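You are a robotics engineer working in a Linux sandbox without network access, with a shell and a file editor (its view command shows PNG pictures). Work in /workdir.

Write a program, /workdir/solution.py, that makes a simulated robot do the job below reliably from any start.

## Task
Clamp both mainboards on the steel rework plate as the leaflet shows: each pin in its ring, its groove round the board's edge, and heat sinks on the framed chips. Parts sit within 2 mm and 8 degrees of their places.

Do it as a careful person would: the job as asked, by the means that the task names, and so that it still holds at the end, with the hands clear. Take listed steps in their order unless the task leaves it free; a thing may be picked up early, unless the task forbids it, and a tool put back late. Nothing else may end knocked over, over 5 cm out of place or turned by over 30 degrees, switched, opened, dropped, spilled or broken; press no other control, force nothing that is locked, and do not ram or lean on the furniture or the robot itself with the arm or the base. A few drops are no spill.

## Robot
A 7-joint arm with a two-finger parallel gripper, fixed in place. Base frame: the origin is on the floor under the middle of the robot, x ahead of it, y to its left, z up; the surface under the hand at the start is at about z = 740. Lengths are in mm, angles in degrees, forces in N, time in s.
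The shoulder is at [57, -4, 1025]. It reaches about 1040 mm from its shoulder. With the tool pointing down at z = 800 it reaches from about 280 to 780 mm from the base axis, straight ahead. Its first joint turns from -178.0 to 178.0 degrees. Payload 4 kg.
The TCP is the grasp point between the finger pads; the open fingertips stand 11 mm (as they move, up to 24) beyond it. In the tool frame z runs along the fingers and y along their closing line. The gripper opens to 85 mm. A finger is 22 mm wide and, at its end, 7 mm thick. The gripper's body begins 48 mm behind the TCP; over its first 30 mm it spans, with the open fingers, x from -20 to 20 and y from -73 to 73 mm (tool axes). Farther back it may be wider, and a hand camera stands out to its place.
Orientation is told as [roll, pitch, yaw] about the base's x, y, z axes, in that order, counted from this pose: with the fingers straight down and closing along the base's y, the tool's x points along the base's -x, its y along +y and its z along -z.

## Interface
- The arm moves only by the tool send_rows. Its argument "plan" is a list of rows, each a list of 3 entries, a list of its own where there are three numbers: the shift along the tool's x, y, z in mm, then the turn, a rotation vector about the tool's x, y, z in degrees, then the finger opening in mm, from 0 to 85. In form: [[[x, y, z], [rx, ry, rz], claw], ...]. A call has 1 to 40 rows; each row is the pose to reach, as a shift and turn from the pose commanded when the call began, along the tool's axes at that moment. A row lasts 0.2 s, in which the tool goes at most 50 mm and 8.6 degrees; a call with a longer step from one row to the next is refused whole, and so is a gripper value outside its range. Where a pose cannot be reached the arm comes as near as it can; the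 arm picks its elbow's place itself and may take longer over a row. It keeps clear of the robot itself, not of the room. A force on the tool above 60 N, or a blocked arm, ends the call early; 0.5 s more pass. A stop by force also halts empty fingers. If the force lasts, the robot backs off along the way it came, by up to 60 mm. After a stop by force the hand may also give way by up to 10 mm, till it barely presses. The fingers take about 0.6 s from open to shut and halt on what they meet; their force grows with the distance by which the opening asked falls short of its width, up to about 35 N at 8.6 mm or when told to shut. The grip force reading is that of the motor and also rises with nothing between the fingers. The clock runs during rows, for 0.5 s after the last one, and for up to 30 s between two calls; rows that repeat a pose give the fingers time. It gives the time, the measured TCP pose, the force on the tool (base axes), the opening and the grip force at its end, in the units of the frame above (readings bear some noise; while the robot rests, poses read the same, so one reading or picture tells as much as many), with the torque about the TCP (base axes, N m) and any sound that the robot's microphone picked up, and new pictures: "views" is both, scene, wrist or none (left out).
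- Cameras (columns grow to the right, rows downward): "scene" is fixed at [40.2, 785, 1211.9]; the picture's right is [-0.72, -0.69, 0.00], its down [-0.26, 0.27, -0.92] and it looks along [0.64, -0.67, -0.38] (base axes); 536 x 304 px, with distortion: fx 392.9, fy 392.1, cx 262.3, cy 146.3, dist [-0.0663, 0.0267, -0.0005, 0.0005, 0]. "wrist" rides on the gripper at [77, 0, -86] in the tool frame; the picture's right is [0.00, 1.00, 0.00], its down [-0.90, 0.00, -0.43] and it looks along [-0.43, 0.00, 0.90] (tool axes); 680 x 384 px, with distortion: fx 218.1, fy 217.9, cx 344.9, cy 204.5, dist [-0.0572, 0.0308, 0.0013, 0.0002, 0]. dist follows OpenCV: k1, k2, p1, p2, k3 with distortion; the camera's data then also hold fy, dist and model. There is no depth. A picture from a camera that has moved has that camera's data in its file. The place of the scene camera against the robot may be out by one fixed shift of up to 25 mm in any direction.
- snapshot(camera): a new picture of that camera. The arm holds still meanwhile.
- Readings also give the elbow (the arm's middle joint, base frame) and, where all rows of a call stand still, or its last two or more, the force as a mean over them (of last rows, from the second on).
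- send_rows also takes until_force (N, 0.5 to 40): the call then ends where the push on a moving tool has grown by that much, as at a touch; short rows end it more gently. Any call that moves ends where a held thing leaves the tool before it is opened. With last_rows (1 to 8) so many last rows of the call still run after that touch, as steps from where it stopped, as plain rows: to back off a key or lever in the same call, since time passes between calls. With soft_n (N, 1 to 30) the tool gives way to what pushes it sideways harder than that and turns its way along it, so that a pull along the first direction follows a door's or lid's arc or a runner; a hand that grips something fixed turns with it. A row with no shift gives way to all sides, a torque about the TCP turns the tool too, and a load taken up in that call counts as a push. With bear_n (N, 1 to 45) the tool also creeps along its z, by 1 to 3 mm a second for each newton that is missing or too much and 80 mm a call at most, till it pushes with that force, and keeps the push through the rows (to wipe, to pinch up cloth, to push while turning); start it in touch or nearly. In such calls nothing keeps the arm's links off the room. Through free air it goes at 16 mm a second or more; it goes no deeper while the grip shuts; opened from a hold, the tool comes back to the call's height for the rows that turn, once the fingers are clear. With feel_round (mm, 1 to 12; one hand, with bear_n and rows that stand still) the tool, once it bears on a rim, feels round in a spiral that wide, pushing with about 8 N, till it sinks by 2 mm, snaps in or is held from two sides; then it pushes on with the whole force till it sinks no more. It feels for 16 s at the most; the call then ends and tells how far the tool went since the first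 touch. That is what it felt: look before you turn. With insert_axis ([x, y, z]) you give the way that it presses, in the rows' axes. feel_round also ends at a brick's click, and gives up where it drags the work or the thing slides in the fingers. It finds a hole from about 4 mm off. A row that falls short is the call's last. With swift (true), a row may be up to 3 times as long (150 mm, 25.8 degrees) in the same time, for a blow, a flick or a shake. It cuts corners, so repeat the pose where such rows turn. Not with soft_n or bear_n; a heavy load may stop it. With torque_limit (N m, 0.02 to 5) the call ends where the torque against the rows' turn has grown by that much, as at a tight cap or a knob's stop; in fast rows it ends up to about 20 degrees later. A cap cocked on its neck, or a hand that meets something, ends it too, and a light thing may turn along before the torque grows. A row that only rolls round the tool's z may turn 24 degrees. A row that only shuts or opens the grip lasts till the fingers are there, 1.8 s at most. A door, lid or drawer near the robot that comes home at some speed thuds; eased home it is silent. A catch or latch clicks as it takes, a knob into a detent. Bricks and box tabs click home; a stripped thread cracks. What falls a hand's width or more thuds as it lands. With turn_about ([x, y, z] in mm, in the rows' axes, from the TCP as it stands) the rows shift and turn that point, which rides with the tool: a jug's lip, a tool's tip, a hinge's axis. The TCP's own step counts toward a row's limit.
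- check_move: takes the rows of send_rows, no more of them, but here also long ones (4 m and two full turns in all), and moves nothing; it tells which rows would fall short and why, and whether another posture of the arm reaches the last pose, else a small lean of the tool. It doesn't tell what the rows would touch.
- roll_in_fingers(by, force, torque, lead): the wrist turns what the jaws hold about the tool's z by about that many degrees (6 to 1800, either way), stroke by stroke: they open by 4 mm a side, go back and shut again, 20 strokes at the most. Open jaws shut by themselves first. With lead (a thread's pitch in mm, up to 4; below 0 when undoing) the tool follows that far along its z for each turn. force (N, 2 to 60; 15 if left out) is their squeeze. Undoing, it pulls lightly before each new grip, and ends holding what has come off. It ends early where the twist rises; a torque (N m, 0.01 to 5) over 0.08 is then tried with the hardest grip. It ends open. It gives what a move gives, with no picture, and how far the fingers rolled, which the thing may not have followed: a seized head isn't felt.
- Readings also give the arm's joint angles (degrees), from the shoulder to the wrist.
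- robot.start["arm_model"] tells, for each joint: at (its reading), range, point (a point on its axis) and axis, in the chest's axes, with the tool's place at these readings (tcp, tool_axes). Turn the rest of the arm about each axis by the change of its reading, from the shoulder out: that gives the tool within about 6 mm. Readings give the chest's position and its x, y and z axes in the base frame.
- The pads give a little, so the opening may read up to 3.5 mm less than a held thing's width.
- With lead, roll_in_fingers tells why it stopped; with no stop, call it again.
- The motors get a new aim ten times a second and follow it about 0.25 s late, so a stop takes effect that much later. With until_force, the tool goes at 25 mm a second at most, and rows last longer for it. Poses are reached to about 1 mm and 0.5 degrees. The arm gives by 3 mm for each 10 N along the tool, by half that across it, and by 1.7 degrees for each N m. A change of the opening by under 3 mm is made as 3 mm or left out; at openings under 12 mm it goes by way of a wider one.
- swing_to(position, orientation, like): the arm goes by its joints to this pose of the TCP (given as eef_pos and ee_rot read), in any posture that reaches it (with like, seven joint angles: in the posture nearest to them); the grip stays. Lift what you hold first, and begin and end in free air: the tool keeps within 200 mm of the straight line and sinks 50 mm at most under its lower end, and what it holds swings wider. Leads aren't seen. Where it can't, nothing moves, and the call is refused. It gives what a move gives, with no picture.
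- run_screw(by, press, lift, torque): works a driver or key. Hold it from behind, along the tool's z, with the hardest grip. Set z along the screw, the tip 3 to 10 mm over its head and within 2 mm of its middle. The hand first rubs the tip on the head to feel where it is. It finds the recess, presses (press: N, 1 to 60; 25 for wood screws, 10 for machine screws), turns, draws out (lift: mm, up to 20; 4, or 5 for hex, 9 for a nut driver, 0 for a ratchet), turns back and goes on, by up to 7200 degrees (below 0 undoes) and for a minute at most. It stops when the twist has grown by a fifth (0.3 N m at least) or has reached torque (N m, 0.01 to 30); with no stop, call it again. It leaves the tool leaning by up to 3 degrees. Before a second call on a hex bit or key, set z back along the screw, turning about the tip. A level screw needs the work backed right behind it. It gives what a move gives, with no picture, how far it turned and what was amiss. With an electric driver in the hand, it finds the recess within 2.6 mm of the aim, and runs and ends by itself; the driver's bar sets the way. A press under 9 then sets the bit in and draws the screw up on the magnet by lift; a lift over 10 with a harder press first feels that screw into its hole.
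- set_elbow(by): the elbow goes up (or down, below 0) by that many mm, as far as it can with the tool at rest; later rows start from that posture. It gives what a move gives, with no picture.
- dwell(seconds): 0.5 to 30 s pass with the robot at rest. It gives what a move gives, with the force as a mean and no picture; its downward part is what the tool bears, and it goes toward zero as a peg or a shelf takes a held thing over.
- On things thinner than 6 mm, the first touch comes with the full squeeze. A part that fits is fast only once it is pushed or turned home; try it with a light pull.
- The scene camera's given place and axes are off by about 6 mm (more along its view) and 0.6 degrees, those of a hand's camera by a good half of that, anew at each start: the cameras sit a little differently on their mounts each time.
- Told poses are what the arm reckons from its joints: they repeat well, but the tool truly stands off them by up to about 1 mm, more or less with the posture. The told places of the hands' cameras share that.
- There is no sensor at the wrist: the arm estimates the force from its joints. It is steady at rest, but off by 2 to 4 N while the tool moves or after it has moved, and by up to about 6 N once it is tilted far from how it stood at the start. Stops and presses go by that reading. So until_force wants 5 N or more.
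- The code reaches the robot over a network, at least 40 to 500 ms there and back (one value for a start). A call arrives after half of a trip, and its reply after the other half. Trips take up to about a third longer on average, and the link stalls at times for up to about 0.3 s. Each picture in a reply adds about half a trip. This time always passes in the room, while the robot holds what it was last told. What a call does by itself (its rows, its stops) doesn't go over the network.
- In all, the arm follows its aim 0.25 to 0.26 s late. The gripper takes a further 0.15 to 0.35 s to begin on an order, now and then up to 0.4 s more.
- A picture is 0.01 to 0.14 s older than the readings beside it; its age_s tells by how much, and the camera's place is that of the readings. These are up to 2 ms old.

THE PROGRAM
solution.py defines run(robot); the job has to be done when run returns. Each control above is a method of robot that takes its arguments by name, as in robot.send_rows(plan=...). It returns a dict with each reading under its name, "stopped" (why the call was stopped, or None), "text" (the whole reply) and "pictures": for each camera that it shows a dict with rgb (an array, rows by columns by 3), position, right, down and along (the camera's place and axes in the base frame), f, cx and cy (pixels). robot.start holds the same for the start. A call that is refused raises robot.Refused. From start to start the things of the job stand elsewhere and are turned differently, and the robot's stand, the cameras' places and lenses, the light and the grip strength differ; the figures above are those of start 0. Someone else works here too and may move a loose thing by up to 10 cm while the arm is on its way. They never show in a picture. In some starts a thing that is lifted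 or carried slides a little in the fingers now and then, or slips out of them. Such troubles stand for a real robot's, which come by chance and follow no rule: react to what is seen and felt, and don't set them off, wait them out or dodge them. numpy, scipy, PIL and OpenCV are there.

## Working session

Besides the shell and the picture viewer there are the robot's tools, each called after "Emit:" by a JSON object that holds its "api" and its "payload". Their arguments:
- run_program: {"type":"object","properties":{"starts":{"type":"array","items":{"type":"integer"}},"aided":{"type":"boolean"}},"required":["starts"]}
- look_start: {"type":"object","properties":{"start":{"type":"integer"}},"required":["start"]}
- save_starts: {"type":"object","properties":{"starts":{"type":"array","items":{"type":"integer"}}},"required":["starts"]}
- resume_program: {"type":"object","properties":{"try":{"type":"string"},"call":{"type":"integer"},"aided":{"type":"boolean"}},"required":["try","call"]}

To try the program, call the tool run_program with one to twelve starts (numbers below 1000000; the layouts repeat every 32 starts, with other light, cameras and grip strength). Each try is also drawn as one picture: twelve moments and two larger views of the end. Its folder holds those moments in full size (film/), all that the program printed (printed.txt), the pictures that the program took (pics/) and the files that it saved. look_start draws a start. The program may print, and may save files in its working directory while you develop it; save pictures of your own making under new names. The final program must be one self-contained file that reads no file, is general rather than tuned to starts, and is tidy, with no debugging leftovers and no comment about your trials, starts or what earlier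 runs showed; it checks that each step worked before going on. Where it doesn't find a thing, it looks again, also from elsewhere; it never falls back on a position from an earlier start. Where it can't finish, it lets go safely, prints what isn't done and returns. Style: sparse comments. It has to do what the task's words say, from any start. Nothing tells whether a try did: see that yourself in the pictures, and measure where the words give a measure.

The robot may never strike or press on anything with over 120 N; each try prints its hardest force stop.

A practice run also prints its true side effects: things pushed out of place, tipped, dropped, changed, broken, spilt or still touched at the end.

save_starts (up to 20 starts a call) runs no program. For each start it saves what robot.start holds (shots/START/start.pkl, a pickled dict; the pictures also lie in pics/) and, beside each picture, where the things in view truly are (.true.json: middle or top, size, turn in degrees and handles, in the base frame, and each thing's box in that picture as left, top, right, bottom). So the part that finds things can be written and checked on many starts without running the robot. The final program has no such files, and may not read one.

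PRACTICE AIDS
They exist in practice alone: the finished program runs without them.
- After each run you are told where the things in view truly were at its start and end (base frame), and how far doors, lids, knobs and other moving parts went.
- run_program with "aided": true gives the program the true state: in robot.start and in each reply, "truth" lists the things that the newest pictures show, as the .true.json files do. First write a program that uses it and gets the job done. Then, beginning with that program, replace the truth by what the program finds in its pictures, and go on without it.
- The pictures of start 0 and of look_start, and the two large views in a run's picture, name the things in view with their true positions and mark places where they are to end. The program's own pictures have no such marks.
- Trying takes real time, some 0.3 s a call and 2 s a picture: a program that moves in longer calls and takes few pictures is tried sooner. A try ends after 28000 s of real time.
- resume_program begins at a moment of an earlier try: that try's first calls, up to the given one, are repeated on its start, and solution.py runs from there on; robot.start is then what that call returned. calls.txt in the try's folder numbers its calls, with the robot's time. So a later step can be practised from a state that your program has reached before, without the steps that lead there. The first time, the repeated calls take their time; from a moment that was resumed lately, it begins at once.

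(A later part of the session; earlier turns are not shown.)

```bash
cd /workdir && cat src/b_x_site.py && cat dev/devhead.py dev/build.py dev/mkres.py dev/x_drop.py dev/show.sh
```

```text
class Chart:
    """The table top at height z as seen from above, blended from several views."""
    CELL = 1.5

    def __init__(self, views, z):
        xs, ys = np.arange(215, 960, self.CELL), np.arange(-750, 750, self.CELL)
        self.points = lattice(xs, ys, [z]).reshape(len(xs), len(ys), 3)
        total, weights = 0, 1e-12
        for view in views:
            rgb, seen = view.colours(self.points)
            sight = view.camera.p - self.points
            weight = (seen * (sight[..., 2] / np.linalg.norm(sight, axis=2)) ** 12)[..., None]
            total, weights = total + rgb * weight, weights + weight
        self.rgb = (total / weights).astype(np.float32)

    def blobs(self, mask, least, most=np.inf):
        """Masks of the patches with an area in that range, the largest first."""
        _, labels, stats, _ = cv2.connectedComponentsWithStats(mask)
        areas = stats[1:, cv2.CC_STAT_AREA] * self.CELL ** 2
        return [labels == i + 1 for i in np.argsort(-areas) if least < areas[i] < most]

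    def rectangle(self, blob):
        """Pose and size of the rectangle round a patch, with its x along the longer side."""
        middle, size, angle = cv2.minAreaRect(self.points[blob][:, :2].astype(np.float32))
        return Pose(vec(*middle, self.points[0, 0, 2]), rz(angle + 90 * (size[0] < size[1]))), vec(max(size), min(size))


@dataclass
class Box:
    pose: Pose
    half: np.ndarray
    round: bool = False
    bevel: float = 0.0

    def gap(self, points):
        q = abs(self.pose.local(points))
        if self.round:
            q[..., 0], q[..., 1] = np.hypot(q[..., 0], q[..., 1]), 0
        q -= self.half - self.bevel
        return np.linalg.norm(np.maximum(q, 0), axis=-1) + np.minimum(q.max(-1), 0) - self.bevel

    def covers(self, points, grown=0.0):
        return (abs(self.pose.local(points)[..., :2]) < self.half[:2] + grown).all(-1)


class Site:
    """What is known of the work place. Placed things are kept in the plate's frame."""

    def __init__(self):
        self.level = 752.0  # top of the plate, until it is felt
        self.mat = self.leaflet = self.plate = None
        self.loose, self.placed, self.stands, self.setbacks = [], {}, [], []

    @property
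    def table(self):
        return self.level - 12

    @property
    def travel_level(self):
        return self.level + 26

    def things(self):
        return self.loose + [Thing(place.kind, self.plate @ pose, True) for place, pose in self.placed.items()]

    def target(self, place):
        """Where a thing is to go, in the plate's frame. A heat sink goes by its board."""
        if place.kind.family == "sink":
            return self.placed[place.board] @ place.board.pose.inverse() @ place.pose
        return place.pose

    def nearly_placed(self, thing):
        return thing.sure and any(place.kind is thing.kind and np.linalg.norm(self.plate(place.pose.p) - thing.pose.p) < 6 for place in PLACES)

    def failures(self, thing):
        return sum(np.linalg.norm(point - thing.pose.p) < 12 for point in self.setbacks)

    def tops(self):
        """The mat, the plate with its pads and bare pegs, and the boards' stands."""
        tops = [self.mat, Box(self.plate.shifted(-3 * UP), PLATE_SIZE / 2), *self.stands]
        for board, pegs in PEGS.items():
            pad = self.plate @ board.pose.at_height(0)
            tops.append(Box(pad, vec(14, 24, 4)))
            tops += [Box(pad.nudged([*peg, 0, 0, 0, 0]), vec(3, 3, 7), True) for peg in pegs if board not in self.placed]
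        return tops

    def board_heights(self, point):
        """Where a level board's middle may be: on the plate or a pad, or else on a stand, the mat or the table."""
        return self.level + 1.7 + (vec(0, 4) if self.tops()[1].covers(point) else vec(2, -6, -12))

    def floors(self, point):
        """The heights on which a thing near that point may rest."""
        boards = [Box(t.pose.shifted(-UP), t.kind.size / 2) for t in self.things() if t.kind.family == "board"]
        near = vec(*point[:2], self.level) + lattice([-3, 3], [-3, 3], [0])
        heights = [np.where(box.covers(near), box.pose.p[2] + box.half[2], self.table) for box in self.tops() + boards]
        return set(np.max(heights, axis=0))

    def obstacles(self, but=None):
        def bounds(thing):
            if thing.sure:
                return Box(thing.pose, thing.kind.size / 2, thing.kind.round, 3 * thing.kind.round)
            return Box(thing.pose, vec(42, 42, 6) if thing.kind.family == "board" else vec(12, 12, 9), True)

        return [self.leaflet] + [bounds(thing) for thing in self.things() if thing is not but]

    def marks(self, doubted=()):
        """The lines of the plate and of what is on it, less those that are covered or in doubt."""
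        lines = PLATE
        for place in filter(self.placed.get, PLACES):
            pose, kind = self.placed[place], place.kind
            covered = Box(pose, kind.size / 2 + [0, 0, 50], kind.round).gap(lines.points) < (2 if kind.family == "sink" else 3.5)
            lines = Lines.join([lines.only(~covered)] + [kind.top.moved(pose)] * (place not in doubted))
        return lines

    def small_things(self, but=None):
        return [thing for thing in self.things() if thing.sure and thing.kind.family != "board" and thing is not but]

    def find_mat(self, views):
        chart = Chart(views, self.level - 6)
        blobs = chart.blobs(closed(opened(teal(chart.rgb), 1), 3), 8000)
        if not blobs:
            raise Failed("the mat is not in sight")
        pose, size = chart.rectangle(np.any(blobs, axis=0))
        self.mat = Box(Pose(pose.p - 3 * UP, rz(wrap(pose.yaw + 90, 180))), vec(*size[::-1], 6) / 2)

    def find_leaflet(self, views):
        """The leaflet's foot is a long bright step behind the mat. Where it doesn't show, all behind the mat is kept clear."""
        depth, along = self.mat.half[0] + np.arange(8, 80), np.arange(-450, 450, 3.0)
        best, foot, half = 0, self.mat.pose.nudged([depth[0], 0, -3, 0, 0, 0]), 450
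        for angle in np.arange(-4, 4.1, 0.25) if views else ():
            frame = self.mat.pose.turned(rz(angle)).at_height(self.table)
            shots = [view.colours(frame(lattice(depth, along, [0])).reshape(len(depth), -1, 3)) for view in views]
            grey = sum(rgb.min(-1) * seen for rgb, seen in shots) / (sum(seen for _, seen in shots) + 1e-6) + 10
            step = np.log(grey[4:] / grey[:-4])
            totals = np.clip(step, -0.1, 0.25).sum(1)
            bright = np.flatnonzero(median_filter(step[totals.argmax()], 7) > 0.08)
            span = along[max(np.split(bright, np.flatnonzero(np.diff(bright) > 10) + 1), key=len)]
            if totals.max() > best and len(span) > 110:
                best, half = totals.max(), max(np.ptp(span) / 2, 212) + 5
                foot = frame.nudged([depth[totals.argmax() + 2], (span[0] + span[-1]) / 2, 0, 0, 0, 0])
        self.leaflet = Box(foot.turned(spin([0, 30, 0])).nudged([150, 0, 100, 0, 0, 0]), vec(150, half, 215))
        note("leaflet", self.mat.pose.local(foot.p), foot.yaw, half, "mat", self.mat.pose.p, self.mat.pose.yaw, self.mat.half)  # dev

    def work_area(self, chart):
        return self.mat.covers(chart.points, 220) & (self.leaflet.gap(chart.points * [1, 1, 0] + self.table * UP) > 1)

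    def find_plate(self, views):
        chart = Chart(views, self.level)
        rgb = cv2.blur(chart.rgb, (3, 3))
        plain = abs(rgb[..., 0] - rgb[..., 1]) < 0.25 * rgb[..., 1]
        steel = plain & self.mat.covers(chart.points, 60) & self.work_area(chart) & (rgb.max(-1) < 85)
        steel |= ~teal(rgb) & self.mat.covers(chart.points, -8)
        found = []
        for blob in chart.blobs(opened(closed(steel, 2), 30), 18000, 40000):
            pose = chart.rectangle(blob)[0]
            view = max(views, key=lambda v: v.sees(v.project(pose(PLATE.points))).mean() / np.linalg.norm(v.camera.p - pose.p))
            found += [self.marks().search([view], pose.turned(rz(flip)), 9, 1, np.arange(-4, 4.1)) for flip in (0, 180)]
        note("plate", [(x.p, round(x.yaw, 1), round(s, 2)) for x, s in found])  # dev
        pose, score = max(found, key=lambda x: x[1], default=(None, 0))
        if score < 0.12:
            raise Failed("the plate is not in sight")
        self.plate = pose

    def sight_plate(self, view):
        """The plate's pose as this view alone has it, before the camera is calibrated; None if too few rings show."""
        found = [(ring.points.mean(0), *ring.search([view], self.plate, 11, 0.8)) for ring in RINGS]
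        found = [(point, view.project(pose(point))) for point, pose, score in found if score > 0.45]
        if len(found) < 5:
            return None
        points, pixels = map(np.array, zip(*found))
        x = least_squares(lambda x: np.r_[np.ravel(view.project(self.plate.nudged(x)(points)) - pixels), 0.1 * x[:3], x[3:]], np.zeros(6), loss="soft_l1").x
        pose, share = Lines.join(RINGS).fit([view], self.plate.nudged(x), [2, 2, 2, 1, 1, 1])
        return pose if share > 0.6 else None

    def calibrate(self, views):
        """Finds how the camera sits on its mount, so that views from all round agree on the plate."""
        mount, plate = views[0].mount, self.plate.at_height(self.level)
        sights = [(view, pose.inverse() @ view.camera) for view in views if (pose := self.sight_plate(view))]
        if len(sights) < 4:
            raise Failed("too few of the plate's rings are in sight")

        def misses(x):
            poses = [plate.nudged(x[:6] * [1, 1, 0, 1, 1, 1]).inverse() @ view.told.nudged(x[6:]) @ camera.inverse() for view, camera in sights]
            return np.r_[np.ravel([np.r_[pose.p / 0.2, rotvec(pose.R) / 0.06] for pose in poses]), x[2:5] / 0.15, x[6:9] / 5, x[9:] / 0.5]

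        x = least_squares(misses, np.r_[np.zeros(6), mount]).x
        mount[:], self.plate = x[6:], plate.nudged(x[:6]).levelled()
        note("calibrate", len(sights), mount, self.plate.p, self.plate.yaw, x[3:5], "rms", np.sqrt((misses(x)[:-9].reshape(-1, 6) ** 2).mean(0)) * np.repeat([0.2, 0.06], 3))  # dev

    def track_plate(self, views, held=(), doubted=()):
        """Follows small moves of the plate; gives its pose as these views have it."""
        views, marks = [view.without(held) for view in views], self.marks(doubted)
        fits = []
        for reach, step, turns in ((4.2, 0.6, (-1, 0, 1)), (16, 0.8, np.arange(-7, 7.1))):
            fits.append(marks.fit(views, marks.search(views, self.plate, reach, step, turns)[0], [2, 2, 0.7, 0.12, 0.12, 1]))
            if fits[0][1] > 0.5:
                break
        pose, share = fits[-1] if fits[-1][1] > fits[0][1] + 0.15 else fits[0]
        note("   plate moved", self.plate.local(pose.p), rotvec(self.plate.R.T @ pose.R), "share", np.array([x[1] for x in fits]))  # dev
        if share < 0.3:
            raise Failed("the plate is not where it was")
        self.plate = pose.levelled().at_height(self.level)
        return pose

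    def find_loose(self, views):
        chart = Chart(views, self.level + 3)
        area = self.work_area(chart)
        self.loose = self.find_boards(chart, area) + self.find_parts(chart, area)

    def find_boards(self, chart, area):
        """Boards are broad patches of fine grain."""
        green = chart.rgb[..., 1]
        grain = cv2.blur(abs(cv2.GaussianBlur(green, (0, 0), 0.6) - cv2.GaussianBlur(green, (0, 0), 1.5)), (3, 3))
        grain = np.where(area & ~teal(chart.rgb), np.minimum(grain - np.median(grain[teal(chart.rgb)]), 2.5), -1)
        for board in self.placed.keys() & BOARDS:
            grain[Box(self.plate @ board.pose, board.kind.size / 2).covers(chart.points, 4)] = -1
        grain = cv2.filter2D(grain, -1, disc(14) / disc(14).sum())
        _, g, b = np.moveaxis(cv2.blur(chart.rgb, (21, 21)), -1, 0)
        found = []
        for kind in (board.kind for board in BOARDS if board not in self.placed):
            score = grain * ((g > 1.13 * b) == (kind.colour == "green"))
            blobs = chart.blobs((score > max(0.88 * score.max(), 1)).astype(np.uint8), 0)
            found += [Thing(kind, Pose(chart.points[blob].mean(0), np.eye(3))) for blob in blobs[:2]]
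            note("   boards", kind.colour, [(chart.points[x].mean(0), score[x].max().round(2)) for x in chart.blobs((score > 1).astype(np.uint8), 0)])  # dev
        return found

    def find_parts(self, chart, area):
        """Pins and heat sinks are small patches of strong colour."""
        rgb = cv2.blur(chart.rgb, (3, 3))
        hue, saturation, value = np.moveaxis(cv2.cvtColor(rgb, cv2.COLOR_RGB2HSV), -1, 0)
        gaudy = area & (saturation > 0.22) & (saturation * value > 36) & ((hue < 70) | (hue > 207))
        for place in self.placed.keys() - BOARDS:
            gaudy &= np.linalg.norm((chart.points - self.plate(self.placed[place].p))[..., :2], axis=-1) > 14
        found = []
        for blob in chart.blobs(opened(gaudy, 2), 50, 900):
            tint, point = np.median(wrap(hue[blob])), chart.points[blob].mean(0)
            if tint < 11:
                kind = PINS["blue" if tint < -80 else "red"]
            elif tint > 39 and np.median(saturation[blob]) > 0.42:
                kind = PINS["yellow"]
            else:
                kind = LARGE if blob.sum() * chart.CELL ** 2 > 215 else SMALL
            found.append(Thing(kind, Pose(vec(*point[:2], max(self.floors(point)) + 8), np.eye(3))))
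            note("   blob", kind.colour, kind.size[0], point[:2].round(), round(tint), blob.sum() * 2.25, "%.2f" % np.median(saturation[blob]))  # dev
        return found


import pickle, time
np.set_printoptions(precision=2, suppress=True, linewidth=200)
STATE = {"call": 0, "clock": 0.0}


def note(*a):
    print("[%d %.0f]" % (STATE["call"], STATE["clock"]), *a)


class Logged:
    def __init__(self, robot):
        self.r, self.start, self.Refused, self.log, self.job = robot, robot.start, robot.Refused, [], None

    def __getattr__(self, name):
        def call(**k):
            STATE["call"] += 1
            d = getattr(self.r, name)(**k)
            STATE["clock"] = d.get("clock", 0)
            e = {a: b for a, b in d.items() if a != "pictures"}
            e.update(call=STATE["call"], name=name, opts={a: b for a, b in k.items() if a != "plan"}, pic=bool(d.get("pictures")))
            if self.job:
                h, s = self.job.hand, self.job.site
                aim = self.job.arm.aim
                if "plan" in k:
                    aim = aim.nudged(np.r_[k["plan"][-1][0], k["plan"][-1][1]])
                    e["claw"], e["rows"] = k["plan"][-1][2], len(k["plan"])
                e.update(aim=(aim.p, aim.R), mount=h.mount.copy(), level=s.level, plate=s.plate and (s.plate.p, s.plate.R),
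                         held=h.held and (h.held.kind.colour, h.held.kind.size[0], h.held.offset.p, h.held.offset.R),
                         placed={PLACES.index(x): (p.p, p.R) for x, p in s.placed.items()})
            self.log.append(e)
            if d.get("stopped") and ("until_force" not in k or "force on the tool" not in d["stopped"]):
                note("STOP", d["stopped"])
            if d.get("sound"):
                note("SOUND", d["sound"])
            return d
        return call

    def save(self, last=False):
        pickle.dump(self.log, open("log.pkl", "wb"))
        if last:
            note("END")
            print(" " * 3000)
import glob,sys
src=''.join(open(f).read() for f in sorted(glob.glob('/workdir/src/*.py')))
if sys.argv[1:]==['final']:
    src=''.join(l for l in src.splitlines(True) if not l.rstrip().endswith('# dev'))
else:
    src+=open('/workdir/dev/devhead.py').read()
    for f in sys.argv[1:]: src+='\n\n'+open(f).read()
compile(src,'solution.py','exec')
open('/workdir/solution.py','w').write(src); print(len(src.splitlines()),'lines')
"""usage: mkres.py RUN CALL [extra files] -> builds a solution that goes on from that call with the logged state"""
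import sys,pickle,subprocess
run,call=sys.argv[1],int(sys.argv[2])
L=pickle.load(open(f'/workdir/runs/{run}/log.pkl','rb'))
e=[x for x in L if x['call']==call+1][0]; p=[x for x in L if x['call']==call][0]
state={k:e[k] for k in ('mount','level','plate','placed')}; state['claw']=p.get('claw',85); state['aim']=p['aim']
open('/tmp/res.py','w').write(f'''
def _begin(self):
    e = pickle.loads({pickle.dumps(state)!r})
    STATE["call"] = {call}
    site = self.site
    self.hand.mount[:] = e["mount"]
    self.arm.claw = e["claw"]
    site.level, site.plate = e["level"], Pose(*e["plate"])
    site.placed = {{PLACES[i]: Pose(*x) for i, x in e["placed"].items()}}
    site.mat = Box(Pose(site.plate.p - 9 * UP, np.eye(3)), vec(130, 300, 3))
    site.leaflet = Box(Pose(vec(1200, 0, 800), np.eye(3)), vec(10, 10, 10))
    views = self.survey()
    site.find_mat(views); site.find_leaflet(views); site.track_plate(views); site.find_loose(views)
Job.begin = _begin
''')
subprocess.run(['python3','/workdir/dev/build.py','/tmp/res.py']+sys.argv[3:])
DROPS = {0: [(lambda s: s.plate([0, 10, 0]), 10), (lambda s: s.plate([-118, 10, 0]), 30)], 1: [(lambda s: s.plate([45, -10, 0]), 25), (lambda s: s.plate([-125, 100, 0]), 40)]}
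LAST = 2
_seat = Job.seat
def seat(self, place, plan):
    todo = DROPS.get(PLACES.index(place))
    if todo:
        hand = self.hand
        f, yaw = todo.pop(0)
        p = f(self.site)
        hand.go([self.planner.hover(self.holding_at(Pose(vec(*p[:2], self.site.level), rz(yaw) @ self.site.plate.R)), hand.solid())])
        width, hand.held = hand.held.width, None
        hand.set_claw(width + 6)
        self.site.setbacks.clear()
        raise Failed("test drop")
    _seat(self, place, plan)
Job.seat = seat
Job.open_places = lambda self: [p for p in PLACES[:LAST] if p not in self.site.placed]
#!/bin/bash
# usage: show.sh run [regex to drop]
grep -v "blob\|boards g\|leaflet\|^ *$" /workdir/runs/$1/printed.txt | grep -v "${2:-zzzz}" | sed 's/ of the customer board/ C/; s/ of the donor board/ D/; s/  */ /g; s/np.float64//g' | cut -c1-150
```

```bash
cd /workdir && cat src/b_w_things.py src/a_geom.py
```

```text
BEVEL = 1.6
FIN_PITCH = 7 / 24
SEAT = 0.15  # height of a chip's top over the middle of a board
SINK_SLIDE = 1.8


@dataclass(eq=False)
class Kind:
    """A sort of thing. Its frame has the origin in its middle and z up; a heat sink's fins run along y."""
    colour: str
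    family: str
    size: np.ndarray
    top: Lines

    @property
    def round(self):
        return self.family == "pin"

    @cache
    def hull(self, grown=0.0):
        x, y, z = self.size / 2 + grown
        if self.round:
            return np.array([rz(a) @ [x, 0, h] for a in range(0, 360, 10) for h in (-z, z)])
        return lattice([-x, x], [-y, y], [-z, z])

    def depth(self, R):
        """How far it reaches below its middle in that attitude."""
        return (self.hull() @ R[2]).max()

    def at_rest(self, R):
        """The nearest attitude in which it stays put on a level top."""
        up = R[2]
        if self.round and abs(up[2]) < 0.7:
            face = unit(up * [1, 1, 0])
        else:
            face = np.sign(up) * (np.arange(3) == (2 if self.round else abs(up).argmax()))
        return align(R @ face, UP) @ R


@dataclass(eq=False)
class Thing:
    kind: Kind
    pose: Pose
    sure: bool = False


@dataclass(eq=False)
class Place:
    """Where a thing belongs, in the plate's frame. A pin's x points away from its board."""
    name: str
    kind: Kind
    pose: Pose
    board: "Place" = None

    @property
    def inward(self):
        return np.sign(self.board.pose.p - self.pose.p) * [1, 1, 0]

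    def entry(self):
        """How the thing is set down before it is slid home, relative to its place: a pin outside its ring,
        a heat sink leant onto one corner, which keeps the fingers off the pins."""
        if self.kind.family != "sink":
            return Pose(vec(8 * self.kind.round, 0, 0), np.eye(3))
        corner, R = (self.inward - UP) * self.kind.size / 2, spin(14 * unit(np.cross(UP, self.inward)))
        return Pose(corner - R @ corner - SINK_SLIDE * self.inward, R)


def sink_kind(width):
    fins, along = width * FIN_PITCH * vec(-1.5, -0.5, 0.5, 1.5), width * np.linspace(-0.35, 0.35, 5)
    lines = [Lines.of(lattice(fins, along, [5.5]), vec(1, 0, 0), BRIGHT, width * FIN_PITCH / 2)]
    for s in (-1, 1):
        lines.append(Lines.of(lattice(np.r_[fins - 0.25, fins + 0.25], [s * width / 2], [5.5]), vec(0, -s, 0), WARM, 0.9, True))
        lines.append(Lines.of(lattice([s * width / 2], along, [5.5]), vec(-s, 0, 0), WARM, 0.9, True))
    return Kind("copper", "sink", vec(width, width, 11), Lines.join(lines))


PINS = {colour: Kind(colour, "pin", vec(15, 15, 16), Lines.ring(8 * UP, 3.65, WHITE, 1.8)) for colour in ("red", "blue", "yellow")}
LARGE, SMALL = sink_kind(16), sink_kind(11)
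WARM_KINDS = [LARGE, SMALL, PINS["yellow"]]


def leaflet_steps():
    """The places, step by step as on the leaflet."""
    layout = {"customer": ("grey", -55.4, [(-6, 15), (8, -20)],
                           [("yellow", 0, 15.75), ("blue", 0, -15.75), ("blue", 180, -2), ("red", 90, 6), ("red", 270, 4)]),
              "donor": ("green", 55.4, [(4, -16), (8, 21)], [("blue", 0, 6), ("blue", 180, 0), ("red", 90, -6), ("red", 270, -5)])}
    boards, pins, sinks = [], [], []
    for name, (colour, x, chips, rings) in layout.items():
        top = Lines.join([Lines.frame(vec(*chips[0], 1.46), (8.82, 8.82), 7, WHITE, 1.2),
                          Lines.frame(vec(*chips[1], 1.46), (6.33, 6.33), 5, WHITE, 1.2),
                          Lines.frame(-0.57 * UP, (22.42, 34.36), 12, TAN, 1.2)])
        board = Place(f"{name} board", Kind(colour, "board", vec(46, 70, 3.4), top), Pose(vec(x, 0, 5.7), np.eye(3)))
        boards.append([board])
        pins.append([Place(f"{tint} pin of the {name} board", PINS[tint],
                           Pose(vec(x, 0, 8) + rz(side) @ [38.7 if side % 180 else 27.07, along, 0], rz(side)), board)
                     for tint, side, along in rings])
        sinks.append([Place(f"{size} heat sink of the {name} board", kind, board.pose.shifted([*chip, SEAT + 5.5]), board)
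                      for size, kind, chip in zip(("large", "small"), (LARGE, SMALL), chips)])
    return boards + pins + sinks


STEPS = leaflet_steps()
PLACES = [place for step in STEPS for place in step]
BOARDS = [place for place in PLACES if place.kind.family == "board"]
PLATE_SIZE = vec(224, 136, 6)
PEGS = dict(zip(BOARDS, ([(17.3, 28.7), (-16.2, -28.2)], [(-17.2, 23.8), (16.5, -28.5)])))
RINGS = [Lines.ring(place.pose.p * [1, 1, 0], 8.67, {"red": RED, "blue": BLUE, "yellow": WARM}[place.kind.colour], 1.4)
         for place in PLACES if place.kind.round]
PLATE = Lines.join(RINGS + [Lines.frame(-0.15 * UP, (111.6, 67.67), 16, RED, 1.2, True)])
ATTITUDES = [rz(a) @ spin(b * axis) for a in range(0, 360, 15) for b in (0, 25, 45, 65, 90) for axis in (vec(1, 0, 0), vec(0.7, 0.7, 0))]
QUARTER_TURNS = Rotation.create_group("O").as_matrix().round()
FIRM = 1e-3


def painted(colour, rgb):
    """Where a picture shows a part of that colour, with its flanks, which mirror the mat."""
    r, g, b = np.moveaxis(rgb, -1, 0)
    if colour == "red":
        return (r > 1.35 * np.maximum(g, b) + 8) & (g < 1.25 * b + 8) | (np.maximum(g, b) < 28)
    if colour == "blue":
        return (b > 1.3 * g + 8) & (b > 1.35 * r)
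    brown = (abs(r - 1.1 * g) < 0.2 * g) & (b > 0.68 * g) & (g < 100)
    mat_edge = brown & (opened(brown, 2).mean() > 0.02)
    return (g > 1.13 * b + 3) & ((r > 0.9 * g) | (g < 80) | (b < 0.3 * g)) & ~mat_edge


def tangent_planes(view, colour, point):
    """Planes through the camera that touch the outline of the part nearest to point, as normals and offsets."""
    eye = view.camera.p
    distance, axes = np.linalg.norm(point - eye), align(-UP, unit(point - eye))
    span = np.arange(-27, 27.1, 0.3)
    flat = lattice(span, span, [0]).reshape(len(span), len(span), 3)
    rgb, seen = view.colours(point + flat @ axes.T)
    mask = opened(closed(painted(colour, cv2.GaussianBlur(rgb, (0, 0), 1.2)) & seen, 2), 4)
    _, labels, stats, middles = cv2.connectedComponentsWithStats(cv2.dilate(mask, disc(9)))
    off = np.linalg.norm(middles * 0.3 - 27, axis=1) + 100 * (stats[:, cv2.CC_STAT_AREA] < 1500)
    if off[1:].min(initial=100) > 15:
        return None
    region = (labels == 1 + off[1:].argmin()) & (mask > 0)
    ways = np.array([rz(a)[:, 0] for a in range(0, 360, 12)])
    reach = flat[region] @ ways.T
    whole = cv2.erode(seen.astype(np.uint8), disc(5))[region][reach.argmax(0)] > 0
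    if whole.mean() < 0.5:
        return None
    normals = (ways + np.outer(reach.max(0) / distance, UP))[whole] @ axes.T
    normals /= np.linalg.norm(normals, axis=1, keepdims=True)
    return normals, normals @ eye


def fit_solid(kind, planes, attitudes, floor=None):
    """The pose in which the solid touches all the planes, and the miss. On a floor it may only turn about the upright."""
    normals, offsets = map(np.concatenate, zip(*planes))
    inverse = np.linalg.pinv(normals)

    def room(R):
        return offsets - BEVEL - (normals @ R @ kind.hull(-BEVEL).T).max(1)

    def polish(R):
        def misses(x):
            rest = 0.002 * x[4:] if floor is None else [8 * (x[2] - floor - kind.depth(R)), 10 * x[4], 10 * x[5]]
            return np.r_[room(spin(x[4:]) @ R) - normals @ x[:3] - x[3], 3 * x[3], rest]

        start = np.r_[inverse @ room(R), np.zeros(4)]
        if floor is not None:
            start[2] = floor + kind.depth(R)
        found = least_squares(misses, start, loss="soft_l1", f_scale=0.4, x_scale=[1, 1, 1, 1, 8, 8, 8], max_nfev=25)
        return Pose(found.x[:3], spin(found.x[4:]) @ R), abs(found.fun).mean()

    likely = sorted(attitudes, key=lambda R: (room(R) - normals @ (inverse @ room(R))).std())[:3]
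    return min(map(polish, likely), key=lambda x: x[1])


def facing(view, pose, normal):
    return unit(view.camera.p - pose.p) @ pose.R @ normal


def fin_evidence(kind, views, pose):
    """Positive where the faces that should show fins in that pose do."""
    width, total = kind.size[0], 0
    phase = np.linspace(-1.4375, 1.4375, 24)
    x = phase * width * FIN_PITCH
    patches = [(UP, lattice(x, s * width * np.linspace(0.15, 0.38, 5), [5.5])) for s in (-1, 1)]
    patches += [(vec(0, s, 0), lattice(x, [s * width / 2], np.linspace(1.2, 4.2, 5))) for s in (-1, 1)]
    for view, (normal, points) in itertools.product(views, patches):
        profile = view.colours(pose(points).reshape(len(x), -1, 3))[0][..., 1].mean(1)
        ripple = profile - np.polyval(np.polyfit(x, profile, 2), x)
        swing = 2 * abs(ripple @ np.exp(2j * np.pi * phase)) / (profile + 10).sum()
        square_on = facing(view, pose, normal)
        total += np.clip(4 * (square_on - 0.45), 0, 1) * np.clip(12 * (1.01 - square_on), 0.3, 1) * (min(swing, 0.2) - 0.05)
    return 4 * total


def head_evidence(kind, views, pose):
    """Positive where the pin's white ring and its groove lie as in that pose."""
    total = 0
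    rim = np.array([rz(a) @ [7, 0, 0] for a in range(0, 360, 10)])
    for view in views:
        end_on = facing(view, pose, UP)
        if end_on > 0.45:
            total += kind.top.fit([view], pose, [1, 1, FIRM, FIRM, FIRM, FIRM])[1] - 0.4
        if abs(end_on) < 0.6:
            side = rim[facing(view, pose, rim.T) > -1]
            head, groove = (np.ptp(view.colours(pose([side + z * UP]))[0], axis=-1).mean() for z in (3.5, -3.5))
            total += (head - groove) / (head + groove + 10)
    return total


def upright_pin(kind, views, point, floors):
    """The pose of a pin of that kind that stands near point, by its white ring; None if there is none."""
    tries = [kind.top.search(views, Pose(vec(*point[:2], floor + 8), np.eye(3)), 7, 0.5) for floor in floors(point)]
    guess = max(tries, key=lambda x: x[1])[0]
    pose, share = kind.top.fit(views, guess, [1, 1, 1, FIRM, FIRM, FIRM])
    head = pose([[rz(a) @ [5.8, 0, 8] for a in range(0, 360, 20)]])
    coloured = np.mean([painted(kind.colour, view.colours(head)[0]) for view in views])
    note("   upright", kind.colour, pose.p, "dz %.2f share %.2f coloured %.2f" % (pose.p[2] - guess.p[2], share, coloured))  # dev
    return pose.at_height(guess.p[2]) if share > 0.7 and coloured > 0.6 and abs(pose.p[2] - guess.p[2]) < 0.8 else None


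def recognise(colour, views, point, floors):
    """The small part near point, and by how much its top is told from its other faces. None if no part fits."""
    pin = PINS.get(colour, PINS["yellow"])
    if pose := upright_pin(pin, views, point, floors):
        return Thing(pin, pose, True), 1
    outlines = [(view, tangent_planes(view, colour, point)) for view in views]
    views, planes = [v for v, x in outlines if x], [x for _, x in outlines if x]
    if len(views) < 2:
        return None, 0
    kinds = WARM_KINDS if colour in ("copper", "yellow") else [PINS[colour]]
    kind, pose, miss = min(((kind, *fit_solid(kind, planes, ATTITUDES)) for kind in kinds), key=lambda x: x[2])
    if miss > 0.8:
        return None, 0
    R = kind.at_rest(pose.R)
    foot = pose.p[2] - kind.depth(R)
    floor = min(floors(pose.p), key=lambda z: abs(z + 1 - foot))
    floor = floor if abs(floor + 1 - foot) < 3.5 else foot
    level, level_miss = fit_solid(kind, planes, [R], floor)
    if level_miss < 1.3 * miss + 0.1 or turn_between(R, pose.R) < 11:
        pose = Pose(level.p, kind.at_rest(level.R)).at_height(floor + kind.depth(R))
    evidence = head_evidence if kind.round else fin_evidence
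    turns = [np.eye(3), spin([180, 0, 0])] if kind.round else [Q for Q in QUARTER_TURNS if np.allclose(abs(Q) @ kind.size, kind.size)]
    ranked = sorted(((evidence(kind, views, pose.turned(Q)), pose.R @ Q) for Q in turns), key=lambda x: -x[0])
    score, R = ranked[0]
    rival = next(s for s, other in ranked if other[:, 2] @ R[:, 2] < 0.5 or abs(other[:, 1] @ R[:, 1]) < 0.5)
    if kind.round and abs(R[2, 2]) < 0.99:
        R = R @ rz(heading(R[2]))
    note("   recognise", colour, kind.size[0], pose.p, "up", R[:, 2], "miss %.2f/%.2f margin %.2f views %d" % (miss, level_miss, score - rival, len(views)))  # dev
    return Thing(kind, Pose(pose.p, R), True), score - rival


def recognise_board(kind, views, point, heights):
    """The board near point, sought in the first view and then fitted to all. None if it isn't there."""
    tries = [kind.top.search(views[:1], Pose(vec(*point[:2], z), np.eye(3)), 10, 1, range(0, 360, 3)) for z in heights]
    pose = max(tries, key=lambda x: x[1])[0]
    pose = kind.top.fit(views[:1], pose, [1, 1, 2, 3, 3, 2])[0]
    sight = views[0].camera.p - pose.p
    shifts = np.outer(np.arange(-8, 8, 0.4), sight / sight[2])
    pose, share = kind.top.fit(views, pose.shifted(shifts[kind.top.scores(views[1:], pose, shifts).argmax()]), [1, 1, 1, 2, 2, 2])
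    note("   board", kind.colour, [round(x[1], 2) for x in tries], pose.p, "yaw %.1f tilt %.1f share %.2f" % (pose.yaw, pose.tilt, share))  # dev
    height = min(heights, key=lambda z: abs(z - pose.p[2]))
    if pose.tilt < 2 and abs(height - pose.p[2]) < 1.5:
        pose = pose.levelled().at_height(height)
    return Thing(kind, pose, True) if share > 0.45 else None


def refine_held(kind, view, pose):
    """The pose of a thing in the fingers, or None. Where fins don't show or glare hides a pin's ring, the given pose stands."""
    if kind.family == "sink":
        fins = kind.top.only(~kind.top.edge)
        shifts = np.outer(np.linspace(-0.45, 0.45, 13) * kind.size[0] * FIN_PITCH, pose.R[:, 0])
        found, share = fins.fit([view], pose.shifted(shifts[fins.scores([view], pose, shifts).argmax()]), [1] + [FIRM] * 5)
        note("   held share %.2f" % share)  # dev
        return found if share > 0.6 else pose
    turns, slack = ((0,), [1, 1] + [FIRM] * 4) if kind.round else ((-2, 0, 2), np.ones(6))
    found, share = kind.top.fit([view], kind.top.search([view], pose, 6, 0.4, turns)[0], slack)
    note("   held share %.2f" % share)  # dev
    glare = kind.round and view.sample(WHITE, view.project(pose([8 * UP])))[0] > 150
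    return found if share > 0.35 else pose if glare else None


def in_sight(thing, view):
    """Whether the view shows the thing where it is thought to be."""
    kind = thing.kind
    if kind.family == "board":
        return kind.top.fit([view], thing.pose, [1, 1, 1, FIRM, FIRM, 1])[1] > 0.4
    planes = tangent_planes(view, kind.colour, thing.pose.p)
    if planes is None:
        return False
    normals, offsets = planes
    miss = np.median(abs(offsets - BEVEL - (normals @ thing.pose(kind.hull(-BEVEL)).T).max(1)))
    note("   in sight %.2f" % miss)  # dev
    return miss < 1.5
"""Clamps both mainboards on the rework plate: boards, then their pins, then the heat sinks."""
import copy
import itertools
from collections import Counter
from dataclasses import dataclass, replace
from functools import cache

import cv2
import numpy as np
from scipy.ndimage import map_coordinates, median_filter
from scipy.optimize import least_squares
from scipy.spatial.transform import Rotation

UP = np.array([0.0, 0.0, 1.0])
TOOL_DOWN = np.diag([-1.0, 1.0, -1.0])
CAMERA = np.array([77.0, 0.0, -86.0])


class Failed(Exception):
    """A step did not work."""


def vec(*values):
    return np.array(values, float)


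def unit(v):
    return v / np.linalg.norm(v)


def spin(turn):
    return cv2.Rodrigues(np.radians(np.asarray(turn, float)))[0]


def rotvec(R):
    return Rotation.from_matrix(R).as_rotvec(degrees=True)


def rz(angle):
    return spin([0, 0, angle])


def turn_between(A, B):
    return np.degrees(np.arccos(np.clip(((A * B).sum() - 1) / 2, -1, 1)))


def heading(v):
    return np.degrees(np.arctan2(v[1], v[0]))


def wrap(angle, period=360):
    return (angle + period / 2) % period - period / 2


def angle_between(a, b):
    return np.degrees(np.arccos(np.clip(np.dot(a, b), -1, 1)))


def align(a, b):
    """The least rotation that takes unit vector a to b."""
    axis = np.cross(a, b)
    return spin(axis / (np.linalg.norm(axis) + 1e-12) * angle_between(a, b))


def tool(yaw, tilt=0.0, toward=0.0):
    """Fingers down at that yaw, then leant so that they point toward that heading."""
    return spin(tilt * rz(toward) @ [0, -1, 0]) @ rz(yaw) @ TOOL_DOWN


def tip_length(opening):
    """How far the fingertips stand beyond the TCP."""
    return 10.9 + 0.957 * (np.sqrt(57.15 ** 2 - (opening / 2 - 4.9) ** 2) - 43.04)


def lattice(*axes):
    return np.stack(np.meshgrid(*axes, indexing="ij"), -1).reshape(-1, len(axes)).astype(float)


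def disc(radius):
    return cv2.getStructuringElement(cv2.MORPH_ELLIPSE, (2 * radius + 1,) * 2)


def opened(mask, radius):
    return cv2.morphologyEx(mask.astype(np.uint8), cv2.MORPH_OPEN, disc(radius))


def closed(mask, radius):
    return cv2.morphologyEx(mask.astype(np.uint8), cv2.MORPH_CLOSE, disc(radius))


def teal(rgb):
    r, g, b = np.moveaxis(rgb, -1, 0).astype(np.float32)
    return (2 * r < np.minimum(g, b)) & (abs(g - b) < 0.25 * g) & (g > 40)


@dataclass
class Pose:
    p: np.ndarray
    R: np.ndarray

    def __call__(self, points):
        return np.asarray(points, float) @ self.R.T + self.p

    def __matmul__(self, other):
        return Pose(self(other.p), self.R @ other.R)

    def local(self, points):
        return (np.asarray(points, float) - self.p) @ self.R

    def inverse(self):
        return Pose(-self.p @ self.R, self.R.T)

    def shifted(self, shift):
        return Pose(self.p + shift, self.R)

    def turned(self, R):
        return Pose(self.p, self.R @ R)

    def at_height(self, z):
        return Pose(vec(*self.p[:2], z), self.R)

    def levelled(self):
        return Pose(self.p, rz(self.yaw))

    def nudged(self, x):
        """Shifted by x[:3] and turned by x[3:], along its own axes."""
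        return Pose(self(x[:3]), self.R @ spin(x[3:6]))

    @property
    def yaw(self):
        return heading(self.R[:, 0])

    @property
    def tilt(self):
        return angle_between(self.R[:, 2], UP)



def level_path(*stops):
    """Level poses through the stops, about 5 mm or degrees apart, without the first."""
    path = []
    for a, b in zip(stops, stops[1:]):
        turn = wrap(b.yaw - a.yaw)
        n = 1 + int(np.linalg.norm(b.p - a.p) + abs(turn)) // 5
        path += [Pose(a.p + t * (b.p - a.p), rz(a.yaw + t * turn)) for t in np.arange(1, n + 1) / n]
    return path
```

```bash
cd /workdir && cat src/b_view.py; ls runs | tail -8; cat dev/lib.py
```

```text
RED, BLUE, WARM, WHITE, BRIGHT, TAN = range(6)


def hand_pieces(opening):
    """Convex pieces of the hand that stand in the wrist camera's view, in the tool frame."""
    tip, half = tip_length(opening), opening / 2
    pad = lattice([-11, 11], [half + 0.5, half + 7.5], [tip, tip - 38])
    link = np.vstack([lattice([-7, 7], [half + 13], [tip - 6]), lattice([-14, 14], [half + 4, half + 22], [tip - 40]),
                      lattice([-19, 19], [half / 2 + 2, half / 2 + 50], [-52, -62])])
    return pad, link, pad * [1, -1, 1], link * [1, -1, 1], lattice([-20, 24], [-35, 35], [-55, -65])


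class View:
    """A wrist picture. The camera's told place is corrected by the shared array mount."""

    def __init__(self, picture, hand, opening, mount):
        axes = Rotation.from_matrix(np.c_[picture["right"], picture["down"], picture["along"]]).as_matrix()
        self.told, self.hand, self.mount = Pose(vec(*picture["position"]), axes), hand, mount
        self.focal, self.middle, self.dist = vec(picture["f"], picture["fy"]), vec(picture["cx"], picture["cy"]), picture["dist"]
        self.rgb = picture["rgb"]
        mat = self.rgb[teal(self.rgb)]
        self.gain = (120 / np.median(mat, axis=0)[[1, 1, 2]] if len(mat) > 500 else np.ones(3)).astype(np.float32)
        r, g, b = cv2.GaussianBlur(self.rgb * self.gain, (0, 0), 0.5).transpose(2, 0, 1)
        self.layers = np.stack([r - g, b - r, r - b, np.minimum(r, np.minimum(g, b)), (r + 2 * g) / 3, r])
        self.clear = np.pad(np.ones(np.subtract(r.shape, 6), np.uint8), 3)
        self.hide(hand(piece) for piece in hand_pieces(opening))

    def hide(self, solids):
        mask = np.ones_like(self.clear)
        for points in solids:
            if self.camera.local(points)[:, 2].min() > 5:
                cv2.fillConvexPoly(mask, cv2.convexHull(self.project(points).round().astype(np.int32)), 0)
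        self.clear = self.clear & cv2.erode(mask, disc(1))

    def without(self, things):
        """The same picture, with what these things cover left out."""
        other = copy.copy(self)
        other.hide(thing.pose(thing.kind.hull(0.3)) for thing in things)
        return other

    def moved(self, pose):
        other = copy.copy(self)
        other.told = pose @ self.told
        return other

    @property
    def camera(self):
        return self.told.nudged(self.mount)

    def project(self, points):
        c = self.camera.local(points)
        xy = c[..., :2] / np.maximum(c[..., 2:], 1)
        x, y = xy[..., 0], xy[..., 1]
        k1, k2, p1, p2, k3 = self.dist
        s = np.minimum(x * x + y * y, 5)
        tangential = np.stack([2 * p1 * x * y + p2 * (s + 2 * x * x), p1 * (s + 2 * y * y) + 2 * p2 * x * y], -1)
        return (xy * (1 + s * (k1 + s * (k2 + s * k3)))[..., None] + tangential) * self.focal + self.middle

    def sees(self, pixels):
        u, v = np.moveaxis(np.clip(np.round(pixels), 0, np.array(self.clear.shape[::-1]) - 1).astype(int), -1, 0)
        return self.clear[v, u] > 0

    def sample(self, layer, pixels):
        u, v = np.moveaxis(pixels, -1, 0)
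        return map_coordinates(self.layers, np.broadcast_arrays(layer, v, u), order=1, mode="nearest")

    def colours(self, points):
        """The colours at a grid of points, and whether each is in sight."""
        pixels = self.project(points).astype(np.float32)
        return cv2.remap(self.rgb, pixels, None, cv2.INTER_LINEAR) * self.gain, self.sees(pixels)


@dataclass
class Lines:
    """Stations on the bright lines of a thing's top, or on edges whose bright side lies along across."""
    points: np.ndarray
    across: np.ndarray
    layer: np.ndarray
    gap: np.ndarray
    edge: np.ndarray

    @staticmethod
    def of(points, across, layer, gap, edge=False):
        n = len(points)
        return Lines(points, np.broadcast_to(across, (n, 3)), np.full(n, layer), np.full(n, gap), np.full(n, edge))

    @staticmethod
    def ring(centre, radius, layer, gap):
        out = np.array([rz(a)[:, 0] for a in range(0, 360, 15)])
        return Lines.of(centre + radius * out, out, layer, gap)

    @staticmethod
    def frame(centre, half, count, layer, gap, edge=False):
        sides = [np.c_[np.ones(count), np.linspace(-0.8, 0.8, count), np.zeros(count)] @ rz(a).T for a in range(0, 360, 90)]
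        return Lines.join(Lines.of(centre + side * vec(*half, 0), -side.mean(0), layer, gap, edge) for side in sides)

    @staticmethod
    def join(pieces):
        return Lines(*map(np.concatenate, zip(*(vars(x).values() for x in pieces))))

    def moved(self, pose):
        return replace(self, points=pose(self.points), across=self.across @ pose.R.T)

    def only(self, keep):
        return Lines(*(x[keep] for x in vars(self).values()))

    def probe(self, view, pose):
        """Pixels of the stations, with the normal and the line's reach there."""
        at, along, across = view.project(pose(self.points + 0.1 * np.stack([0 * self.across, np.cross(UP, self.across), self.across])))
        normal = (along - at)[:, ::-1] * [1, -1] / (np.linalg.norm(along - at, axis=1, keepdims=True) + 1e-9)
        scale = 10 * ((across - at) * normal).sum(1)
        return at, normal * np.sign(scale)[:, None], np.maximum(abs(scale) * self.gap, 1.3)[:, None]

    def shown(self, view, pose, at):
        """Which stations are in sight; an edge counts only where it is the thing's outline."""
        return view.sees(at) & ~(self.edge & (self.across @ unit(pose.local(view.camera.p)) < -0.1))

    def contrast(self, view, at, step):
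        """Two measures of how the lines stand out at these pixels: a smooth one and a strict one."""
        low, mid, high = (view.sample(self.layer, at + k * step) for k in (-1, 0, 1))
        return (np.where(self.edge, high - low, mid - (low + high) / 2),
                np.where(self.edge, np.minimum(high - mid, mid - low), mid - np.maximum(low, high)))

    def scores(self, views, pose, shifts=np.zeros((1, 3))):
        """From 0 (absent) to 1: how well the lines show with the thing at each shift from pose."""
        total, count = 0, 0
        for view in views:
            _, normal, gap = self.probe(view, pose)
            at = view.project(pose(self.points) + shifts[:, None])
            strict, seen = np.maximum(self.contrast(view, at, normal * gap)[1], 0), self.shown(view, pose, at)
            total, count = total + (seen * strict / (strict + 6)).sum(1), count + seen.sum(1)
        return total / np.maximum(count, 0.4 * len(self.points))

    def search(self, views, pose, reach, step, turns=(0,)):
        """The best level shift and turn from pose, and its score."""
        span = np.arange(-(reach // step), reach // step + 1) * step
        shifts = lattice(span, span, [0])
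        poses = [Pose(pose.p, rz(turn) @ pose.R) for turn in turns]
        scores = np.array([self.scores(views, x, shifts) for x in poses])
        i, j = np.unravel_index((scores - 0.04 * np.linalg.norm(shifts, axis=1) / reach).argmax(), scores.shape)
        return poses[i].shifted(shifts[j]), scores[i, j]

    def trace(self, view, pose, reach):
        """How far from each station its line lies in the picture, and the weight of that finding."""
        at, normal, gap = self.probe(view, pose)
        offsets = np.arange(-reach, reach + 0.1, 0.25)
        smooth, strict = self.contrast(view, at + offsets[:, None, None] * normal, normal * gap)
        best, n = smooth.argmax(0), np.arange(len(at))
        inner = np.clip(best, 1, len(offsets) - 2)
        a, b, c = smooth[inner - 1, n], smooth[inner, n], smooth[inner + 1, n]
        strength = np.maximum(strict[inner, n], 0) * (best == inner) * self.shown(view, pose, at)
        return at, normal, offsets[inner] + np.clip(0.125 * (c - a) / np.maximum(2 * b - a - c, 1e-6), -0.25, 0.25), strength / (strength + 12)

    def fit(self, views, guess, slack):
        """Refines a pose; slack is the doubt per axis. Also gives the share of the lines in sight that are met."""
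        slack, x = vec(*slack), np.zeros(6)
        for reach in (2.0, 1.5, 1.25):
            pose = guess.nudged(x * slack)
            traces = [self.trace(view, pose, reach) for view in views]
            at, normal, offset, strength = map(np.concatenate, zip(*traces))
            moved = [np.concatenate([view.project(pose.nudged(step)(self.points)) for view in views]) for step in np.diag(slack / 100)]
            J, miss = 100 * ((moved - at) * normal).sum(2).T, offset
            for scale in (1.0, 0.6, 0.4, 0.3, 0.3):
                weight = strength / (1 + (miss / scale) ** 2) / 0.3 ** 2
                change = np.linalg.solve(J.T * weight @ J + np.eye(6), J.T * weight @ offset - x)
                miss = offset - J @ change
            x += change
        seen = np.concatenate([self.shown(view, pose, trace[0]) for view, trace in zip(views, traces)])
        return guess.nudged(x * slack), ((abs(miss) < 0.5) & (strength > 0.25)).sum() / max(seen.sum(), min(0.3 * len(self.points), 45))
025_start28
025_start29
026_start28
027_start28
028_start28
029_start28
030_start28
031_start28
import glob,pickle,time,sys,json
for _f in sorted(glob.glob('/workdir/src/*.py')): exec(compile(open(_f).read(),_f,'exec'))
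def note(*a):
    if VERB: print(*a)
VERB=True
np.set_printoptions(precision=2,suppress=True,linewidth=200)
def hand_of(d): return Pose(vec(*d["eef_pos"]), Rotation.from_euler("xyz", d["ee_rot"], degrees=True).as_matrix() @ TOOL_DOWN)
def load(run,mount=None):
    L=pickle.load(open(f'/workdir/runs/{run}/log.pkl','rb')); mount=np.zeros(6) if mount is None else mount
    return [(t,View(d['pictures']['wrist'],hand_of(d),d['opening'],mount),d) for t,d in L if 'wrist' in d.get('pictures',{}) and 'eef_pos' in d]
def mont(ims,cols,out='/tmp/a.png'):
    ims=[np.clip(i,0,255).astype(np.uint8) for i in ims]; ims=[np.dstack([i]*3) if i.ndim==2 else i for i in ims]
    h=max(i.shape[0] for i in ims); w=max(i.shape[1] for i in ims)
    ims=[cv2.copyMakeBorder(np.ascontiguousarray(i),0,h-i.shape[0],0,w-i.shape[1],0) for i in ims]
    while len(ims)%cols: ims.append(ims[0]*0)
    cv2.imwrite(out,np.vstack([np.hstack(ims[i:i+cols]) for i in range(0,len(ims),cols)])[...,::-1])
def crop(v,P,half=30,sc=4,pts=(),txt=''):
    u=np.round(v.project(np.array(P,float))).astype(int); u=np.clip(u,0,[679,383])
    im=cv2.copyMakeBorder(v.rgb,half,half,half,half,0)[u[1]:u[1]+2*half,u[0]:u[0]+2*half]
    im=cv2.resize(im,None,fx=sc,fy=sc,interpolation=cv2.INTER_CUBIC)
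    for k,Q in enumerate(pts):
        for q in (v.project(Q) if Q.shape[-1]==3 else Q).reshape(-1,2):
            cv2.circle(im,tuple(np.round(((q-u+half+.5)*sc-.5)*16).astype(int)),14,[(255,0,255),(0,255,0),(255,255,0)][k%3],-1,16,4)
    cv2.putText(im,txt,(2,12),0,.42,(255,255,0),1,16)
    return im
from PIL import Image
def logof(run):
    L=pickle.load(open(f'/workdir/runs/{run}/log.pkl','rb'))
    F=sorted(glob.glob(f'/workdir/runs/{run}/pics/*_wrist.png'),key=lambda f:int(f.split('/')[-1].split('_')[0]))
    P=[e for e in L if e['pic']]
    for e,f in zip(P[::-1],F[::-1]): e['file']=f[:-4]
    return L
def viewof(run,e,mount=None):
    f=e['file']
    j=json.load(open(f+'.json')); j['rgb']=np.array(Image.open(f+'.png').convert('RGB'))
    return View(j,hand_of(e),e['opening'],e['mount'].copy() if mount is None else mount)
def calls(run,a,b):
    for e in logof(run):
        if a<=e['call']<=b and 'eef_pos' in e:
            h=hand_of(e); aim=Pose(*e['aim'])
            near=[(t['name'][:8],t['centre'],t['yaw'],t['tilt']) for t in e.get('truth',[]) if np.hypot(*(np.array(t['centre'][:2])-h.p[:2]))<14]
            print(e['call'],e['clock'],'r',e.get('rows'),'c',e.get('claw'),h.p,'yaw%.0f'%wrap(h.yaw-180),'lag',h.p-aim.p,rotvec(h.R@aim.R.T).round(1),'F',e['force'],e['opening'],e['grip_force'],(e['stopped'] or '')[:18],near if e['pic'] else '')
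```

```bash
cd /workdir && dev/show.sh 031_start28 "feel\|gauge\|plate moved\|held share\|audit\|in sight" | tail -70; ls runs/031_start28
```

```text
Looking again: test drop.
[225 695] == donor board green 46.0 [675.57 232.49 754.97] False
[228 704] board green [(0.28), (0.36), (0.27)] [676.51 229.02 752.66] yaw -49.2 tilt 11.4 share 0.78
[228 704] == donor board green 46.0 [676.51 229.02 752.66] True
[230 713] upright red [674.12 277.72 754.64] dz 0.67 share 0.08 coloured 0.00
[231 715] upright red [670.79 276.97 754.28] dz 0.31 share 0.07 coloured 0.00
[232 719] upright red [673.88 278.22 753.93] dz -0.04 share 0.05 coloured 0.00
Looking again: no red pin is where one was seen.
[236 731] == donor board green 46.0 [676.95 230.32 754.97] False
[239 740] board green [(0.32), (0.34), (0.3)] [676.48 228.92 752.67] yaw -49.2 tilt 11.7 share 0.74
[239 740] == donor board green 46.0 [676.48 228.92 752.67] True
[242 751] upright yellow [693.68 201.15 753.95] dz -0.01 share 0.18 coloured 0.63
[243 755] upright yellow [696.34 197.17 753.98] dz 0.01 share 0.21 coloured 0.61
Looking again: no copper sink is where one was seen.
[247 768] == donor board green 46.0 [678.27 233.18 754.97] False
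[250 776] board green [(0.3), (0.34), (0.26)] [676.45 229.08 752.46] yaw -49.2 tilt 11.3 share 0.86
[250 776] == donor board green 46.0 [676.45 229.08 752.46] True
[252 785] upright red [673.54 278.33 754.04] dz 0.07 share 0.06 coloured 0.00
[253 787] upright red [673.54 278.29 754.06] dz 0.10 share 0.04 coloured 0.00
[254 791] upright red [671.37 272.97 753.98] dz 0.01 share 0.04 coloured 0.00
Looking again: no red pin is where one was seen.
[258 804] == donor board green 46.0 [674.89 230.52 754.97] False
[261 812] board green [(0.29), (0.36), (0.3)] [676.58 229.04 752.39] yaw -49.2 tilt 11.4 share 0.88
[261 812] == donor board green 46.0 [676.58 229.04 752.39] True
[263 822] upright red [668.26 275.9 754.05] dz 0.09 share 0.04 coloured 0.00
[264 824] upright red [662.84 275.06 754.18] dz 0.21 share 0.04 coloured 0.00
[265 827] upright red [659.13 274.43 753.95] dz -0.01 share 0.05 coloured 0.00
Looking again: no red pin is where one was seen.
[269 840] == donor board green 46.0 [674.71 227.82 754.97] False
[272 848] board green [(0.28), (0.36), (0.28)] [676.56 229.05 752.56] yaw -49.2 tilt 11.6 share 0.89
[272 848] == donor board green 46.0 [676.56 229.05 752.56] True
[275 860] upright yellow [696.78 198.38 754.92] dz 0.96 share 0.15 coloured 0.57
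[276 864] upright yellow [696.26 198.27 754.04] dz 0.07 share 0.17 coloured 0.61
Looking again: no copper sink is where one was seen.
[280 876] == donor board green 46.0 [677.46 233.3 754.97] False
[283 884] board green [(0.29), (0.36), (0.28)] [676.49 229.06 752.7 ] yaw -49.2 tilt 11.6 share 0.84
[283 884] == donor board green 46.0 [676.49 229.06 752.7 ] True
[285 893] upright red [672.51 277.74 754.14] dz 0.17 share 0.10 coloured 0.00
[286 896] upright red [673.69 278.27 754.12] dz 0.15 share 0.06 coloured 0.00
[287 899] upright red [675.62 278.47 753.94] dz -0.03 share 0.02 coloured 0.00
Looking again: no red pin is where one was seen.
[291 912] == donor board green 46.0 [677.48 231.85 754.97] False
[294 920] board green [(0.29), (0.37), (0.27)] [676.49 229.03 752.7 ] yaw -49.2 tilt 11.5 share 0.89
[294 920] == donor board green 46.0 [676.49 229.03 752.7 ] True
[296 930] upright red [672.36 276.41 753.82] dz -0.14 share 0.08 coloured 0.00
[297 932] upright red [672.4 276.37 753.91] dz -0.06 share 0.04 coloured 0.00
[298 936] upright red [674.95 273.94 754.17] dz 0.21 share 0.04 coloured 0.00
Looking again: no red pin is where one was seen.
[302 948] == donor board green 46.0 [676.67 230.41 754.97] False
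[305 957] board green [(0.28), (0.34), (0.29)] [676.67 229.04 752.76] yaw -49.1 tilt 11.4 share 0.81
[305 957] == donor board green 46.0 [676.67 229.04 752.76] True
[307 966] upright red [675.5 278.34 754.41] dz 0.44 share 0.12 coloured 0.00
[308 968] upright red [667.44 277.6 753.79] dz -0.18 share 0.08 coloured 0.00
[309 972] upright red [675.61 276.96 753.29] dz -0.68 share 0.02 coloured 0.00
Looking again: no red pin is where one was seen.
[313 984] == donor board green 46.0 [675.66 232.27 754.97] False
[316 992] board green [(0.29), (0.36), (0.28)] [676.54 229.19 752.51] yaw -49.2 tilt 11.6 share 0.86
[316 992] == donor board green 46.0 [676.54 229.19 752.51] True
[318 1002] upright red [675.51 278.56 753.85] dz -0.12 share 0.06 coloured 0.00
[319 1004] upright red [675.54 278.54 753.85] dz -0.11 share 0.04 coloured 0.00
[320 1008] upright red [675.52 278.56 753.8 ] dz -0.17 share 0.02 coloured 0.00
Looking again: no red pin is where one was seen.
[324 1021] == donor board green 46.0 [675.89 229.81 754.97] False
[327 1029] board green [(0.29), (0.35), (0.29)] [676.6 229.09 752.76] yaw -49.1 tilt 11.5 share 0.86
[327 1029] == donor board green 46.0 [676.6 229.09 752.76] True
[330 1041] upright yellow [695.82 196.85 755.02] dz 1.05 share 0.19 coloured 0.61
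[331 1045] upright yellow [695.74 197.03 754.4 ] dz 0.44 share 0.19 coloured 0.54
Looking again: no copper sink is where one was seen.
Stopped: too many tries. Not done: donor board.
[332 1050] END
calls.txt
film
film.png
log.pkl
pics
printed.txt
solution.py
```

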